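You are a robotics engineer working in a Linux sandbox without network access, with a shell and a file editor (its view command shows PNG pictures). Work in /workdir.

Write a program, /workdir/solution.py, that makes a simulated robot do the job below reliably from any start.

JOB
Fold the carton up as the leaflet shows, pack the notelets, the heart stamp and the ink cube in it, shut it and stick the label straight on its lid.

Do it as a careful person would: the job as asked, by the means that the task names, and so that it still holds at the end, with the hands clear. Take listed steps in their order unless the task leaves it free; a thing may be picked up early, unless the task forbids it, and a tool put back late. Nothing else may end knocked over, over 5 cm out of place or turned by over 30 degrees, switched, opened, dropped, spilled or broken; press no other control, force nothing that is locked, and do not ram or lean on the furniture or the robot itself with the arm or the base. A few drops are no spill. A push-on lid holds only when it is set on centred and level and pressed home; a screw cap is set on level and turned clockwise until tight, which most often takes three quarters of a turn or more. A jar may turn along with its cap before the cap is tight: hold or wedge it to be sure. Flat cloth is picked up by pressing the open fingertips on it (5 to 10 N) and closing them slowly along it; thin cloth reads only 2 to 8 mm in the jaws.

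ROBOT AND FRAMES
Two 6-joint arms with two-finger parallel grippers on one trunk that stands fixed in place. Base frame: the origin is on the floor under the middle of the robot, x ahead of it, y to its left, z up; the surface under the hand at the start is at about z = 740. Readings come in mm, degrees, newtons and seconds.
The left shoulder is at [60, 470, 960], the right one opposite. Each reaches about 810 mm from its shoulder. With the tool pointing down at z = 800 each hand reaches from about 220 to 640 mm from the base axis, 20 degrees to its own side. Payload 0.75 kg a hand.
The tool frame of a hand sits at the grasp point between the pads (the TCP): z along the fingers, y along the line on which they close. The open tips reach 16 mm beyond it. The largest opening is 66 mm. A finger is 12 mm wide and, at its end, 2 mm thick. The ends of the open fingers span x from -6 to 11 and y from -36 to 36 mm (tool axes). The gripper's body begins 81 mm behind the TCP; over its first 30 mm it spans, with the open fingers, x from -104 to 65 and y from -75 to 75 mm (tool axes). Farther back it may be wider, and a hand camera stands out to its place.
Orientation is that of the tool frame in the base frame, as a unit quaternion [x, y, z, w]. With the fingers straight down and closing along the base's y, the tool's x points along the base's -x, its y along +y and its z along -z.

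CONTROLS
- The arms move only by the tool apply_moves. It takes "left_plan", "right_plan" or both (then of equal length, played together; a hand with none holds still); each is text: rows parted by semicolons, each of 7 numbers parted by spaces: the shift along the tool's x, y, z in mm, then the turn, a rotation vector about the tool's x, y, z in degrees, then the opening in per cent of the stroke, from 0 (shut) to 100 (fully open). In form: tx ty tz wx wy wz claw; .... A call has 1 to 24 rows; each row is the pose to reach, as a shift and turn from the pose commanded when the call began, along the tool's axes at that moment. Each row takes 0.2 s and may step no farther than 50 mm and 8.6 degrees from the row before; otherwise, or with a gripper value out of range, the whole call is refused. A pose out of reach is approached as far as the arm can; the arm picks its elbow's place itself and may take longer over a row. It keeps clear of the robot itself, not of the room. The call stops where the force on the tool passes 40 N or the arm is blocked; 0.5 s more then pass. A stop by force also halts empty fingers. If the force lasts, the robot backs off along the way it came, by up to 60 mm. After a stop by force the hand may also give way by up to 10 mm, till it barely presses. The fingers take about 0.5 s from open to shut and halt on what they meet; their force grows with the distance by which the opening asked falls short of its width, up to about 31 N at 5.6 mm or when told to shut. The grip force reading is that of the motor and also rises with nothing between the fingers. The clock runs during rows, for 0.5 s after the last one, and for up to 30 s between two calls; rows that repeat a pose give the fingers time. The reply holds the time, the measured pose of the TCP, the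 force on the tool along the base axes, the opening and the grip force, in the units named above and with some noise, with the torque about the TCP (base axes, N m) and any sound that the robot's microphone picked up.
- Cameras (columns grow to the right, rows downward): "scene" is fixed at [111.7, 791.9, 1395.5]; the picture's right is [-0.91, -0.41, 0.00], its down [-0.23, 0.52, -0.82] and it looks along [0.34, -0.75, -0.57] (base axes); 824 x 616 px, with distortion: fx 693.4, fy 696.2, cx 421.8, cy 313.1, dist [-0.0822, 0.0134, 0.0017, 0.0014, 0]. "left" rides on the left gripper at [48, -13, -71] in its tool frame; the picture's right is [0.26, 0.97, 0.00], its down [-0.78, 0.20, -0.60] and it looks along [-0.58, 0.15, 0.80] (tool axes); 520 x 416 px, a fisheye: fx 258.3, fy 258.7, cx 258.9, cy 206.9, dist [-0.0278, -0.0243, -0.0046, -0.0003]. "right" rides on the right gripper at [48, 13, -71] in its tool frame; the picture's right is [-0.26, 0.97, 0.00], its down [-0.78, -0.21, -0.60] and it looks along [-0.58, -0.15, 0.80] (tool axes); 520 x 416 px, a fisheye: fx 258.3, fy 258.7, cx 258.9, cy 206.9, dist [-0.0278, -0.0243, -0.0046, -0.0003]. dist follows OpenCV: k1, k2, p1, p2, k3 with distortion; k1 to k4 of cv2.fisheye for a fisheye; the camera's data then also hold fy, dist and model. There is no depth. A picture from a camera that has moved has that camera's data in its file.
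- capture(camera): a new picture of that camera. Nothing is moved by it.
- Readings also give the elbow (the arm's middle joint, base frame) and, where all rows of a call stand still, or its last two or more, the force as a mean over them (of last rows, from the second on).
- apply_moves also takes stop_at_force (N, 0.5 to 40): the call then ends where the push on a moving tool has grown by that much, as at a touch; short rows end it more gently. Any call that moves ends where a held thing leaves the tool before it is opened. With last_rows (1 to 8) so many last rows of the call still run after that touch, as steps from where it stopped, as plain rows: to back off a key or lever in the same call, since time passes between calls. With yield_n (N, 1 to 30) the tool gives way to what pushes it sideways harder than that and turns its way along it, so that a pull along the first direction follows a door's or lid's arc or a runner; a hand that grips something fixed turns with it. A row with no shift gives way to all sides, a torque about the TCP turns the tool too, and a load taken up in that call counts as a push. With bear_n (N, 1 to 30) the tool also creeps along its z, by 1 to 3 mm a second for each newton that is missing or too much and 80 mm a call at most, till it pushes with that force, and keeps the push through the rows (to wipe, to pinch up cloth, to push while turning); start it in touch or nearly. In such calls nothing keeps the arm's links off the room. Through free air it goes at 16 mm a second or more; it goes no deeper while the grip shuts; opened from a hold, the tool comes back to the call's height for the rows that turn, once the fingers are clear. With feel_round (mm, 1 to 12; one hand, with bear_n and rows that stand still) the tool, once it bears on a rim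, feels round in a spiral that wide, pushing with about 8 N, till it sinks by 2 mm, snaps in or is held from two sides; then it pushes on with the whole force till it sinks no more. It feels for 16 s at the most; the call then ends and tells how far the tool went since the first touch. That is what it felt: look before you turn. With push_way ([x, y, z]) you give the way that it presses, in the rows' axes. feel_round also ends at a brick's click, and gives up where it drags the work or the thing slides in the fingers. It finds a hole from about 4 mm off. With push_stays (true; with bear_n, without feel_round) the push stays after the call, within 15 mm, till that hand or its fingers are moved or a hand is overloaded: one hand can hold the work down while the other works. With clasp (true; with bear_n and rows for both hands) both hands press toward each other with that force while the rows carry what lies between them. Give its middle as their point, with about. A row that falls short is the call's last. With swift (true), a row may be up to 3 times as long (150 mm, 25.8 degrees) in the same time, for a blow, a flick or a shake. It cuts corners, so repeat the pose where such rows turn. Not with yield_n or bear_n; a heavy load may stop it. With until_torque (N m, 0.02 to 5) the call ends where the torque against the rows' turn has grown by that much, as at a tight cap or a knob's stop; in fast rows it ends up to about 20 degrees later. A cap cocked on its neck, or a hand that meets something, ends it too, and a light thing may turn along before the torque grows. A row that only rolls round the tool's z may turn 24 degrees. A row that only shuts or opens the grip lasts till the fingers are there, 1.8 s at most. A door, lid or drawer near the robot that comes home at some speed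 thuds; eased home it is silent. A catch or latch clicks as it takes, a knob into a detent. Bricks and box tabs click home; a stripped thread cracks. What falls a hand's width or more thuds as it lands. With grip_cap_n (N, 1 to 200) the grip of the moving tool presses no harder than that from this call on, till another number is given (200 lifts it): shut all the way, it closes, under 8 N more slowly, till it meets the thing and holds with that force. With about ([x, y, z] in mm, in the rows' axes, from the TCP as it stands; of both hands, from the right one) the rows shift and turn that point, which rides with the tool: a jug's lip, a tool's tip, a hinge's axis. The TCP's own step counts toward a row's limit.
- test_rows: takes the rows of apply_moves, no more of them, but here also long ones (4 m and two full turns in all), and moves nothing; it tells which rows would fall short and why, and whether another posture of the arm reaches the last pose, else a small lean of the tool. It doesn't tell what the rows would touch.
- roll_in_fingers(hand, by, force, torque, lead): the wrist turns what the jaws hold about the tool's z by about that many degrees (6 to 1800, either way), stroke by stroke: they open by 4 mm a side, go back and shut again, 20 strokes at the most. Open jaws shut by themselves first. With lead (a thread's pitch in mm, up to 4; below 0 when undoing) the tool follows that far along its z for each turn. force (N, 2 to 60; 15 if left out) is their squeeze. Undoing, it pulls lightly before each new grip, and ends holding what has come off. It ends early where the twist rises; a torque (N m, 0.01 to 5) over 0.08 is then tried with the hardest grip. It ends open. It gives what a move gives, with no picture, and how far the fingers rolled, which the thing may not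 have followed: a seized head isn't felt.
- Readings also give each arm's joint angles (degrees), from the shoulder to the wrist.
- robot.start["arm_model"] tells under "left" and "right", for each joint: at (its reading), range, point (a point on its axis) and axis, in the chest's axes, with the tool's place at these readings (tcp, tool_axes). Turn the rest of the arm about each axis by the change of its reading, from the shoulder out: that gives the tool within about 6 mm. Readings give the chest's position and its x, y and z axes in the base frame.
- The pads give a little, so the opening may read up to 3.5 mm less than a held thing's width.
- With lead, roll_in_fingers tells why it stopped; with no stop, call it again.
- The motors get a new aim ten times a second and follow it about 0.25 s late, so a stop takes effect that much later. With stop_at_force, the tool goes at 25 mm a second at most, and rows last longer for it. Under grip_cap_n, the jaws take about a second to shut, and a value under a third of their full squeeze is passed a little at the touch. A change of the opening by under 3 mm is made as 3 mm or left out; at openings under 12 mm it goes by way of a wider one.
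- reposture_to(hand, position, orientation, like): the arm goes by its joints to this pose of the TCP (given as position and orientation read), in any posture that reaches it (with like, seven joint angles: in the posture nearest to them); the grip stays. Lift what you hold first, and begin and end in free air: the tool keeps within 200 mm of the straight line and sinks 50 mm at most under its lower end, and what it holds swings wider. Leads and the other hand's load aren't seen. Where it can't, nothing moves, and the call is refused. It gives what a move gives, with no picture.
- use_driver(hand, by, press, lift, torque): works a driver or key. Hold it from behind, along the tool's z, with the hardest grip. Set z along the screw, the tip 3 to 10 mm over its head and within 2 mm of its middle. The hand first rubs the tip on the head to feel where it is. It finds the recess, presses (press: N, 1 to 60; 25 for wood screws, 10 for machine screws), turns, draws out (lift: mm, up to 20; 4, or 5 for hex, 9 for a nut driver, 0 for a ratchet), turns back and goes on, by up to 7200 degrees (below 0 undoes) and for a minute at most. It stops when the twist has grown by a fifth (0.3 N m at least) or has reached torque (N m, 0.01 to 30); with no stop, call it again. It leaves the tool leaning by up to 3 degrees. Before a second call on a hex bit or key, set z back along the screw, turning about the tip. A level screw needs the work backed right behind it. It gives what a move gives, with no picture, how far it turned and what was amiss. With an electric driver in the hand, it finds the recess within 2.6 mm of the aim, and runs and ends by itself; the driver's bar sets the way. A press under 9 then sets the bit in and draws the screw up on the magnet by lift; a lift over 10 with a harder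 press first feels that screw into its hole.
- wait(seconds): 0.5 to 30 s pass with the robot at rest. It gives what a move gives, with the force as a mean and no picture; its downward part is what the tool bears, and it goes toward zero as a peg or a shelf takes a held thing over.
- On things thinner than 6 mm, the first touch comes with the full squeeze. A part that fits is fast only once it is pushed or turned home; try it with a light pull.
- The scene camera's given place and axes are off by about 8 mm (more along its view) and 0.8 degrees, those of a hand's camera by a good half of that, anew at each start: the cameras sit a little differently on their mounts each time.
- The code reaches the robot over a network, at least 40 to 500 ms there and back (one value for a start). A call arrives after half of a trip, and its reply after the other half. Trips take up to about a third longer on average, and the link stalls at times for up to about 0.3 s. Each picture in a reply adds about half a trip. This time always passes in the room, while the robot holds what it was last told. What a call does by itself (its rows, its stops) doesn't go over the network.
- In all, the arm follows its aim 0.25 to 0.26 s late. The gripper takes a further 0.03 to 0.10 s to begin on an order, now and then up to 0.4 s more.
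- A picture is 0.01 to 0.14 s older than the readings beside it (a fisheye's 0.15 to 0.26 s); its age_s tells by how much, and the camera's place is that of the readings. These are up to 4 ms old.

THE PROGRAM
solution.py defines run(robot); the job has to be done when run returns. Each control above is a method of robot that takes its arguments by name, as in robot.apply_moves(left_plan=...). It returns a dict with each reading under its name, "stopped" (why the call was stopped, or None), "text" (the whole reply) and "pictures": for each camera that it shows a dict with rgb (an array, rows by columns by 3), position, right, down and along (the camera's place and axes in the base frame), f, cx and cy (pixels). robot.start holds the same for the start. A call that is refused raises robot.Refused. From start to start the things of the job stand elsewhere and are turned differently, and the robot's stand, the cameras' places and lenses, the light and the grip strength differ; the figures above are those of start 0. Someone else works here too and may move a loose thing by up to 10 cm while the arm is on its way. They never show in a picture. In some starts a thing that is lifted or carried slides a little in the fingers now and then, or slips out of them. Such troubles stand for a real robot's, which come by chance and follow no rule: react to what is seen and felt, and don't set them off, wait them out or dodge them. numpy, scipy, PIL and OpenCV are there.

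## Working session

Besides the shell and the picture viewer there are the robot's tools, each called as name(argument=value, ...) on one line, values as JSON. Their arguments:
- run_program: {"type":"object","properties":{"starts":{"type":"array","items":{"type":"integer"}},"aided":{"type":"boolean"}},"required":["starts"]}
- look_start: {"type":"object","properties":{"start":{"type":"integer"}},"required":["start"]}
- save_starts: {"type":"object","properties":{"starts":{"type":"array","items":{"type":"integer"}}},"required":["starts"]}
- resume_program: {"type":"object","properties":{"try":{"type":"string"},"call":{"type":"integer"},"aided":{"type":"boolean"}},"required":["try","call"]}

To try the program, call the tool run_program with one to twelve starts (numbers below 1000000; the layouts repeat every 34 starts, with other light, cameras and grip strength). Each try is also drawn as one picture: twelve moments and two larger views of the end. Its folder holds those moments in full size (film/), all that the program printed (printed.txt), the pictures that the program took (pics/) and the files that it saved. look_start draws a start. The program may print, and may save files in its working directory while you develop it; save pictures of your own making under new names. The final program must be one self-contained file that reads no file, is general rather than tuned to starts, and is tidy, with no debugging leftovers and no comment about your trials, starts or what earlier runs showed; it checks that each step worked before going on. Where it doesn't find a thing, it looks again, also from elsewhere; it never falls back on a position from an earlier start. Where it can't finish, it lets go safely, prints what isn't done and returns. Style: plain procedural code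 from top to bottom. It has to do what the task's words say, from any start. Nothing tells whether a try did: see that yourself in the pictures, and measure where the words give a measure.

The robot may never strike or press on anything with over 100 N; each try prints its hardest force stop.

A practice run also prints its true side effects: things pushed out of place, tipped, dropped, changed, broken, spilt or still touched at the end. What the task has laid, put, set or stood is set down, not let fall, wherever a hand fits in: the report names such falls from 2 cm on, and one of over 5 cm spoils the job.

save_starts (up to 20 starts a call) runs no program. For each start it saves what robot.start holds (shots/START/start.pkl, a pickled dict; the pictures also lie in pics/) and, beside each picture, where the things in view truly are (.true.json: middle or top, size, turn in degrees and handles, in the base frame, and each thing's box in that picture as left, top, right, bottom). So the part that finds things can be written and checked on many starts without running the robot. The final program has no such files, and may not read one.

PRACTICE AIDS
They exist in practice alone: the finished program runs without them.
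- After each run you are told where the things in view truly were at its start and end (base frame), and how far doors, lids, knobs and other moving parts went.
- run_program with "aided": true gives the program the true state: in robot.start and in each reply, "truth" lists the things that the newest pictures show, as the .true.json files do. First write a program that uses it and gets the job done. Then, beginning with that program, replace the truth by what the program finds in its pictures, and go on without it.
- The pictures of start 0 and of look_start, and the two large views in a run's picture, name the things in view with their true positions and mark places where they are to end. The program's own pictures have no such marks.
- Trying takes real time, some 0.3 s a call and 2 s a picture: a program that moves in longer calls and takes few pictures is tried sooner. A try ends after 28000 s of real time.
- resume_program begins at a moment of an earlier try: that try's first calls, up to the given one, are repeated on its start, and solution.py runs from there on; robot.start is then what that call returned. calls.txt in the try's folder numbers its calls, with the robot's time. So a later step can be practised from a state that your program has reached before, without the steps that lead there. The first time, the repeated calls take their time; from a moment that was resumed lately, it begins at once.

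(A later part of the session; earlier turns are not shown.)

```bash
cd /workdir/dev; ls -la; wc -l *.py; cat lib.py
```

```text
total 320
drwxr-xr-x 2 agent agent   4096 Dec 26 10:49 .
drwxr-xr-x 7 agent agent   4096 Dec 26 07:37 ..
-rwxr-xr-x 1 agent agent    140 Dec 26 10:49 b
-rw-r--r-- 1 agent agent   1471 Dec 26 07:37 base.py
-rw-r--r-- 1 agent agent    836 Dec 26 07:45 cal1.py
-rw-r--r-- 1 agent agent   2163 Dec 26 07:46 cal2.py
-rw-r--r-- 1 agent agent   1229 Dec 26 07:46 cal3.py
-rw-r--r-- 1 agent agent   2208 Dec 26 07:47 cam.py
-rw-r--r-- 1 agent agent   6925 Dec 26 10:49 dbg.py
-rw-r--r-- 1 agent agent    872 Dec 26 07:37 e1.py
-rw-r--r-- 1 agent agent   1704 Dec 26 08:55 e10.py
-rw-r--r-- 1 agent agent    731 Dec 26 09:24 e11.py
-rw-r--r-- 1 agent agent    390 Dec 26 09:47 e12.py
-rw-r--r-- 1 agent agent   1099 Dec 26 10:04 e13.py
-rw-r--r-- 1 agent agent   1223 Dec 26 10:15 e14.py
-rw-r--r-- 1 agent agent    565 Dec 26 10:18 e15.py
-rw-r--r-- 1 agent agent    670 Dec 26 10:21 e16.py
-rw-r--r-- 1 agent agent    585 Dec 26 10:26 e17.py
-rw-r--r-- 1 agent agent    823 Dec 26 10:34 e18.py
-rw-r--r-- 1 agent agent   1236 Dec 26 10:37 e19.py
-rw-r--r-- 1 agent agent   1351 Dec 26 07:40 e2.py
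-rw-r--r-- 1 agent agent    532 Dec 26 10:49 e20.py
-rw-r--r-- 1 agent agent    867 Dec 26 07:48 e3.py
-rw-r--r-- 1 agent agent   1256 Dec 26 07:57 e4.py
-rw-r--r-- 1 agent agent   1497 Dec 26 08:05 e5.py
-rw-r--r-- 1 agent agent   1369 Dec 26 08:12 e6.py
-rw-r--r-- 1 agent agent   2174 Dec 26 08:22 e7.py
-rw-r--r-- 1 agent agent   1318 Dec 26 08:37 e8.py
-rw-r--r-- 1 agent agent    937 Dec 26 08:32 e9.py
-rw-r--r-- 1 agent agent   1592 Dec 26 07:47 fing.py
-rw-r--r-- 1 agent agent   3192 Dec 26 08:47 geo.py
-rw-r--r-- 1 agent agent    775 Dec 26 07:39 geo1.py
-rw-r--r-- 1 agent agent    821 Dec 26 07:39 geo2.py
-rw-r--r-- 1 agent agent   1335 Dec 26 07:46 kin.py
-rw-r--r-- 1 agent agent  15915 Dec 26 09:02 lib.py
-rw-r--r-- 1 agent agent   2759 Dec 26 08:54 mock.py
-rw-r--r-- 1 agent agent    638 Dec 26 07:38 mont.py
-rw-r--r-- 1 agent agent    853 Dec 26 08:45 ov.py
-rw-r--r-- 1 agent agent    920 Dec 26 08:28 plat.py
-rw-r--r-- 1 agent agent  13380 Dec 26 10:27 prim.py
-rw-r--r-- 1 agent agent   2790 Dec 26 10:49 prim2.py
-rw-r--r-- 1 agent agent    672 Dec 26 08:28 top.py
-rw-r--r-- 1 agent agent   3466 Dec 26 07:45 trk.py
-rw-r--r-- 1 agent agent 118309 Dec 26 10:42 truth.pkl
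-rw-r--r-- 1 agent agent   2992 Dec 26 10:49 view.py
   31 base.py
   16 cal1.py
   34 cal2.py
   23 cal3.py
   39 cam.py
  121 dbg.py
   17 e1.py
   33 e10.py
   15 e11.py
    7 e12.py
   13 e13.py
   19 e14.py
   11 e15.py
    7 e16.py
    8 e17.py
   13 e18.py
   17 e19.py
   28 e2.py
    8 e20.py
   20 e3.py
   24 e4.py
   27 e5.py
   25 e6.py
   39 e7.py
   25 e8.py
   19 e9.py
   20 fing.py
   60 geo.py
   15 geo1.py
   10 geo2.py
   26 kin.py
  381 lib.py
   48 mock.py
   15 mont.py
   12 ov.py
   17 plat.py
  229 prim.py
   43 prim2.py
   15 top.py
   53 trk.py
   46 view.py
 1629 total
import numpy as np
import cv2
from scipy.optimize import least_squares
from scipy.spatial.transform import Rotation as Rot

HANDS = ('left', 'right')
SIDE = {'left': -1, 'right': 1}          # the sign of u on each hand's side of the carton
OTHER = {'left': 'right', 'right': 'left'}
JOINTS = [0, 1, 3, 4, 5, 6]
TABLE = 740.0
CARD = 1.5
DOWN = np.diag([-1.0, 1.0, -1.0])
TIP = np.array([2.7, 0.0, 16.5])         # middle of the shut fingertips, tool axes
STICK = np.array([0.10, 0.68, 0.50, 0.15, 0.22, 0.22])   # degrees that a joint trails its command
SAG = np.array([0.0, 0.32, 0.0, 0.0, 0.05, 0.0])
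STIFF = np.array([43.0, 265.0, 227.0, 78.0, 37.0, 10.4])  # N m per radian
S = {}


class Failed(Exception):
    pass


# ---------------------------------------------------------------- geometry

def unit(v):
    v = np.asarray(v, float)
    return v / np.linalg.norm(v)


def rot(axis, deg):
    if isinstance(axis, str):
        axis = np.eye(3)['xyz'.index(axis)]
    return cv2.Rodrigues(unit(axis) * np.radians(deg))[0]


def from_vec(deg):
    return cv2.Rodrigues(np.radians(np.asarray(deg, float)))[0]


def to_vec(R):
    return Rot.from_matrix(R).as_rotvec(degrees=True)


def axes(z, y):
    """Tool axes with the fingers along z that close as nearly along y as they can."""
    z = unit(z)
    x = unit(np.cross(y, z))
    return np.column_stack([x, np.cross(z, x), z])


# ---------------------------------------------------------------- the arms

def forward(h, q, jacobian=False):
    m = S['model'][h]
    R, t, points, ways = np.eye(3), np.zeros(3), [], []
    for point, axis, turn in zip(m['point'], m['axis'], np.radians(q - m['at'])):
        points.append(R @ point + t)
        ways.append(R @ axis)
        r = cv2.Rodrigues(axis * turn)[0]
        t = t + R @ (point - r @ point)
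        R = R @ r
    p = R @ m['tcp'] + t
    if jacobian:
        return p, R @ m['axes'], np.vstack([np.cross(ways, p - np.array(points)).T, 100 * np.array(ways).T])
    return p, R @ m['axes']


def inverse(h, p, R, q):
    """Joint angles near q for a pose, and by how much they miss it."""
    q = np.array(q, float)
    for _ in range(40):
        p0, R0, J = forward(h, q, True)
        miss = np.r_[p - p0, 100 * np.radians(to_vec(R @ R0.T))]
        if np.linalg.norm(miss) < 0.01:
            break
        step = np.linalg.solve(J.T @ J + np.eye(6), J.T @ miss)
        q += np.degrees(step) * 0.4 / max(0.4, abs(step).max())
    return q, np.linalg.norm(miss)


def next_joints(h, p, R, q):
    """Like inverse, for the next row of a path: near a straight wrist the forearm rolls little and the hand leans a bit instead."""
    start, q = q, np.array(q, float)
    for _ in range(25):
        p0, R0, J = forward(h, q, True)
        J[:3] += np.cross(J[3:].T / 100, R0 @ TIP).T
        drag = 40 * max(0, 1 - abs(q[4] - S['offset'][h][4]) / 20)
        J = np.vstack([J, np.eye(6)[3] * drag])
        miss = np.r_[p - p0 + (R - R0) @ TIP, 100 * np.radians(to_vec(R @ R0.T)), drag * np.radians(start[3] - q[3])]
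        step = np.linalg.solve(J.T @ J + np.eye(6), J.T @ miss)
        q += np.degrees(step) * 0.4 / max(0.4, abs(step).max())
        if abs(step).max() < 1e-5:
            break
    return q, max(np.linalg.norm(miss[:3]), np.linalg.norm(miss[3:6]) / 14)


def margin(h, q):
    limits = S['model'][h]['range']
    return min((q - limits[:, 0]).min(), (limits[:, 1] - q).min())


def read_pose(h):
    r = S['reply']
    return np.array(r[h + '_position'], float), Rot.from_quat(r[h + '_orientation']).as_matrix()


def read_joints(h):
    return inverse(h, *read_pose(h), np.array(S['reply'][h + '_joint angles'])[JOINTS])[0]


def now(h):
    """Where the tool truly is."""
    return forward(h, read_joints(h) + S['offset'][h])


def begin(robot):
    S.update(robot=robot, reply=robot.start, model={}, offset={}, mount={}, command={}, joints={}, lead={}, trim={}, grip={})
    S['given mount'] = {}
    chest = np.array(robot.start['chest position'])
    for h in HANDS:
        m = robot.start['arm_model'][h]
        S['model'][h] = dict(at=np.array(m['at'])[JOINTS], range=np.array(m['range'])[JOINTS],
                             point=np.array(m['point'])[JOINTS] + chest, axis=[unit(m['axis'][j]) for j in JOINTS],
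                             tcp=m['tcp'] + chest, axes=Rot.from_matrix(np.transpose(m['tool_axes'])).as_matrix())
        p, R = read_pose(h)
        c, Rc = given_pose(robot.start['pictures'][h])
        S['mount'][h] = S['given mount'][h] = (R.T @ (c - p), R.T @ Rc)
        S['offset'][h] = np.zeros(6)
        S['command'][h] = (p, R)
        S['joints'][h] = read_joints(h)
        S['lead'][h] = np.zeros(6)
        S['trim'][h] = np.zeros(6)
        S['grip'][h] = 100.0


def aim(h):
    """The true pose that the hand was last sent to."""
    return forward(h, S['joints'][h] + S['offset'][h])


def send(rows, **options):
    """Play rows of commanded poses (p, R, grip), for one hand or both; False if the robot stopped on the way."""
    fine = {h: [S['command'][h] + (S['grip'][h],)] for h in rows}
    for row in zip(*rows.values()):
        count = max(len(between(fine[h][-1], pose, 49, 8.4, np.zeros(3))) for h, pose in zip(rows, row))
        for h, pose in zip(rows, row):
            fine[h] += between(fine[h][-1], pose, 49, 8.4, np.zeros(3), count)
    for i in range(1, max(map(len, fine.values())), 24):
        plans = {}
        for h in rows:
            p0, R0, _ = fine[h][i - 1]
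            plans[h + '_plan'] = '; '.join(' '.join('%.3f' % v for v in np.r_[R0.T @ (p - p0), to_vec(R0.T @ R), g])
                                           for p, R, g in fine[h][i:i + 24])
        S['reply'] = reply = S['robot'].apply_moves(**plans, **options)
        halted = reply['stopped'] or any('out of reach' in key for key in reply)
        for h in rows:
            p, R, S['grip'][h] = fine[h][i:i + 24][-1]
            S['command'][h] = read_pose(h) if halted else (p, R)
            if halted:
                print('HALT', h, reply['stopped'], [(k, v) for k, v in reply.items() if 'reach' in k])
                S['joints'][h], S['lead'][h] = read_joints(h), np.zeros(6)
        if halted:
            return False
    return True


def strain(h, q, force, point=TIP):
    """How far the joints' commands must lie ahead for a point of the tool to push with this force."""
    _, R, J = forward(h, q + S['offset'][h], True)
    return np.degrees(J.T @ np.r_[force, np.cross(R @ point, force) / 100] / 1000 / STIFF)


def press(h, force, point=TIP, shares=(1,)):
    """Stay where the hand is and push with this force."""
    q = S['joints'][h] = read_joints(h)
    S['lead'][h] = np.zeros(6)
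    send({h: [forward(h, q - SAG + strain(h, q, share * np.array(force, float), point)) + (S['grip'][h],) for share in shares]})


def follow(paths, rest=1, push={}, **options):
    """Take the hands through true poses (p, R, grip), one to a row, leading each joint by its friction."""
    rows, ends = {}, {}
    count = max(map(len, paths.values())) + rest
    for h, path in paths.items():
        q, lead, rows[h] = S['joints'][h], S['lead'][h], []
        for p, R, g in path:
            new, miss = next_joints(h, p, R, q + S['offset'][h])
            new -= S['offset'][h]
            if miss > 1 or margin(h, new) < 1.2:
                raise Failed('the %s hand does not reach %s %s' % (h, np.round(p), np.round(new)))
            lead = np.clip(lead + 4 * (new - q), -STICK, STICK)
            q = new
            rows[h].append(forward(h, q + lead - SAG + S['trim'][h] + (strain(h, q, *push[h]) if h in push else 0)) + (g,))
        rows[h] += rows[h][-1:] * (count - len(path))
        ends[h] = q, lead
    for h in ends:
        S['joints'][h], S['lead'][h] = ends[h]
    return send(rows, **options)


def between(a, b, step=25.0, turn=6.0, point=TIP, least=1):
    """Poses from a (left out) to b, with the given point of the tool on a straight line."""
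    start, end = a[0] + a[1] @ point, b[0] + b[1] @ point
    w = to_vec(a[1].T @ b[1])
    n = int(max(least, np.ceil(np.linalg.norm(end - start) / step), np.ceil(np.linalg.norm(w) / turn)))
    path = []
    for t in np.arange(1, n + 1) / n:
        R = a[1] @ from_vec(w * t)
        path.append((start + t * (end - start) - R @ point, R, b[2]))
    return path


def route(h, poses, step=25.0, turn=6.0):
    """Rows through the poses (p, R) or (p, R, grip), from where the hand was last sent."""
    path, last = [], aim(h) + (S['grip'][h],)
    for pose in poses:
        pose = (np.asarray(pose[0], float), pose[1], pose[2] if len(pose) > 2 else last[2])
        path += between(last, pose, step, turn)
        last = pose
    return path


def go(h, *poses, step=25.0, turn=6.0, **options):
    return follow({h: route(h, poses, step, turn)}, **options)


def settle(h, within=0.8, tries=4):
    """In free air, nudge the joints until the fingertips are where they were sent."""
    for _ in range(tries):
        (p, R), (p0, R0) = aim(h), now(h)
        if np.linalg.norm(p + R @ TIP - p0 - R0 @ TIP) < within:
            break
        miss = S['joints'][h] - read_joints(h)
        lead = S['lead'][h].copy()
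        for j in np.flatnonzero(abs(miss) > 0.04):
            if lead[j] * np.sign(miss[j]) < 0.9 * STICK[j]:
                lead[j] = np.sign(miss[j]) * STICK[j]
                S['trim'][h][j] *= 0.5
            else:
                S['trim'][h][j] += 0.8 * miss[j]
        S['lead'][h] = lead
        send({h: [forward(h, S['joints'][h] + lead - SAG + S['trim'][h]) + (S['grip'][h],)] * 2})


# ---------------------------------------------------------------- cameras

def given_pose(pic):
    return np.array(pic['position'], float), Rot.from_matrix(np.transpose([pic['right'], pic['down'], pic['along']])).as_matrix()


def project(pic, pose, points):
    X = (points - pose[0]) @ pose[1]
    k = pic['dist']
    if pic['model'] == 'fisheye':
        r = np.hypot(X[..., 0], X[..., 1]) + 1e-9
        t = np.minimum(np.arctan2(r, X[..., 2]), 1.35)
        s = t * (1 + t ** 2 * (k[0] + t ** 2 * (k[1] + t ** 2 * (k[2] + t ** 2 * k[3])))) / r
        x, y = X[..., 0] * s, X[..., 1] * s
    else:
        a, b = X[..., 0] / X[..., 2], X[..., 1] / X[..., 2]
        r2 = np.minimum(a * a + b * b, 2)
        s = 1 + r2 * (k[0] + r2 * (k[1] + r2 * k[4]))
        x = a * s + 2 * k[2] * a * b + k[3] * (r2 + 2 * a * a)
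        y = b * s + k[2] * (r2 + 2 * b * b) + 2 * k[3] * a * b
    return np.stack([pic['f'] * x + pic['cx'], pic['fy'] * y + pic['cy']], -1)


def sample(image, pixels):
    pixels = pixels.astype('float32')
    return cv2.remap(image, pixels[..., 0], pixels[..., 1], cv2.INTER_LINEAR, borderValue=0)


def camera_pose(h, q, offset=None, mount=None):
    p, R = forward(h, q + (S['offset'][h] if offset is None else offset))
    c, Rc = mount or S['mount'][h]
    return p + R @ c, R @ Rc


def look(h):
    """A picture from a hand at rest, with how pink and how light each pixel is."""
    pic = dict(S['robot'].capture(camera=h)['pictures'][h], hand=h)
    c, Rc = given_pose(pic)
    c0, R0 = S['given mount'][h]
    R = Rc @ R0.T
    pic['q'] = inverse(h, c - R @ c0, R, S['joints'][h])[0]
    pic['pose'] = camera_pose(h, pic['q'])
    return shade(pic)


def shade(pic):
    f = pic['rgb'].astype('float32')
    pic['pink'] = cv2.GaussianBlur((f[..., 2] + 0.35 * f[..., 0] - 1.35 * f[..., 1]) / (f.sum(2) + 30), (0, 0), 0.7)
    pic['light'] = cv2.GaussianBlur(f.mean(2), (0, 0), 0.7)
    return pic


# ---------------------------------------------------------------- the flat blank

HALF_OUTLINE = [(0, -86), (6, -88), (10.5, -92), (12, -95.5), (73.4, -95.5), (74, -93.5), (92, -93.5), (114.5, -79), (114.5, -53),
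                (111, -49), (110, -46.5), (125.7, -46.5), (126, -44), (131, -43.3), (179, -41), (179, 41), (131, 43.3), (126, 44),
                (125.7, 46.5), (110, 46.5), (111, 49), (114.5, 53), (114.5, 79), (92, 93.5), (74, 93.5), (70, 96), (69, 98), (76, 99),
                (90, 107), (100, 118), (107, 130), (109.5, 140), (109.5, 164), (67.5, 180), (67.5, 185), (63, 185.5), (63, 208),
                (60, 219), (53, 226), (43, 229), (0, 229)]
OUTLINE = np.array(HALF_OUTLINE + [(-u, v) for u, v in HALF_OUTLINE[-2:0:-1]], float)


def rim_points(corners, step=4.0):
    points, ways = [], []
    for a, b in zip(corners, np.roll(corners, -1, 0)):
        length = np.linalg.norm(b - a)
        if length >= 7:
            n = int(length // step)
            points += [a + t * (b - a) for t in (np.arange(n) + 0.5) / n]
            ways += [(b - a) / length] * n
    return np.array(points), np.array(ways)


def frame(place):
    """Origin and axes of the carton (u to the right, v to the lid, z up) from x, y and yaw."""
    return np.array([place[0], place[1], TABLE]), rot('z', place[2])


def find_edges(pic, pose, points, outward, reach):
    """Where the pink ends near each point: found or not, the pixel, and the edge's normal in the picture."""
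    a = project(pic, pose, points)
    along = project(pic, pose, points + np.cross([0, 0, 1], outward)) - a
    n = np.stack([along[:, 1], -along[:, 0]], 1) / (np.linalg.norm(along, axis=1)[:, None] + 1e-9)
    n *= np.sign(((project(pic, pose, points + outward) - a) * n).sum(1))[:, None]
    s = np.arange(-reach - 3, reach + 3.1, 0.5)
    pixels = a[:, None] + s[None, :, None] * n[:, None]
    fall = cv2.filter2D(sample(pic['pink'], pixels), -1, np.r_[np.ones(5), 0, -np.ones(5)][None] / 5)
    fall[cv2.erode(sample(pic['light'], pixels), np.ones((1, 17))) < 75] = 0
    i, j = np.arange(len(a)), fall[:, 6:-6].argmax(1) + 6
    found = (fall[i, j] > 0.035) & (j > 6) & (j < len(s) - 7)
    fine = np.clip((fall[i, j - 1] - fall[i, j + 1]) / (2 * (fall[i, j - 1] - 2 * fall[i, j] + fall[i, j + 1]) - 1e-9), -1, 1)
    return found, a + (s[j] + 0.5 * fine)[:, None] * n, n


def track_blank(pic, place):
    """Fit the camera's pose to the flat blank's rim; keep the edges found with the picture."""
    origin, M = frame(place)
    flat, ways = rim_points(OUTLINE)
    local = np.c_[flat, np.full(len(flat), 1.2)]
    points, outward = local @ M.T + origin, np.c_[ways[:, 1], -ways[:, 0], 0 * ways[:, 0]] @ M.T
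    c, R = pic['pose']
    for reach in (30, 25, 14, 8, 4, 3):
        found, pixels, normals = find_edges(pic, (c, R), points, outward, reach)
        if found.sum() < 60:
            return False

        def misses(x):
            seen = project(pic, (c + x[:3], from_vec(x[3:] / 2) @ R), points[found])
            return np.r_[((seen - pixels[found]) * normals[found]).sum(1), x * reach * 0.01]
        fit = least_squares(misses, np.zeros(6), loss='cauchy', f_scale=max(0.5, reach / 5))
        c, R = c + fit.x[:3], from_vec(fit.x[3:] / 2) @ R
    pic['rim'] = (local[found], pixels[found], normals[found])
    pic['tracked'] = (c, R)
    return np.median(abs(fit.fun[:-6])) < 0.6


def calibrate(pics, place, sure=0.0):
    """Fit the joints' offsets, the cameras' mounts and the blank's place to all pictures of its rim."""
    def unpack(x, k):
        c, R = S['given mount'][HANDS[k]]
        x = x[3 + 12 * k:15 + 12 * k]
        return x[:6], (c + x[6:9], from_vec(x[9:]) @ R)

    def misses(x):
        origin, M = frame(place + x[:3])
        out = [x[:3] * sure, x[3:] * np.tile([0.5] * 6 + [0.25] * 3 + [2.0] * 3, 2)]
        for pic in pics:
            local, pixels, normals = pic['rim']
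            pose = camera_pose(pic['hand'], pic['q'], *unpack(x, HANDS.index(pic['hand'])))
            out.append(0.5 * ((project(pic, pose, local @ M.T + origin) - pixels) * normals).sum(1))
        return np.concatenate(out)
    fit = least_squares(misses, np.zeros(27), loss='soft_l1')
    for k, h in enumerate(HANDS):
        S['offset'][h], S['mount'][h] = unpack(fit.x, k)
    print('calibration', fit.x.round(1), np.median(abs(fit.fun[27:])) * 2 if pics else 0)
    return place + fit.x[:3]
```

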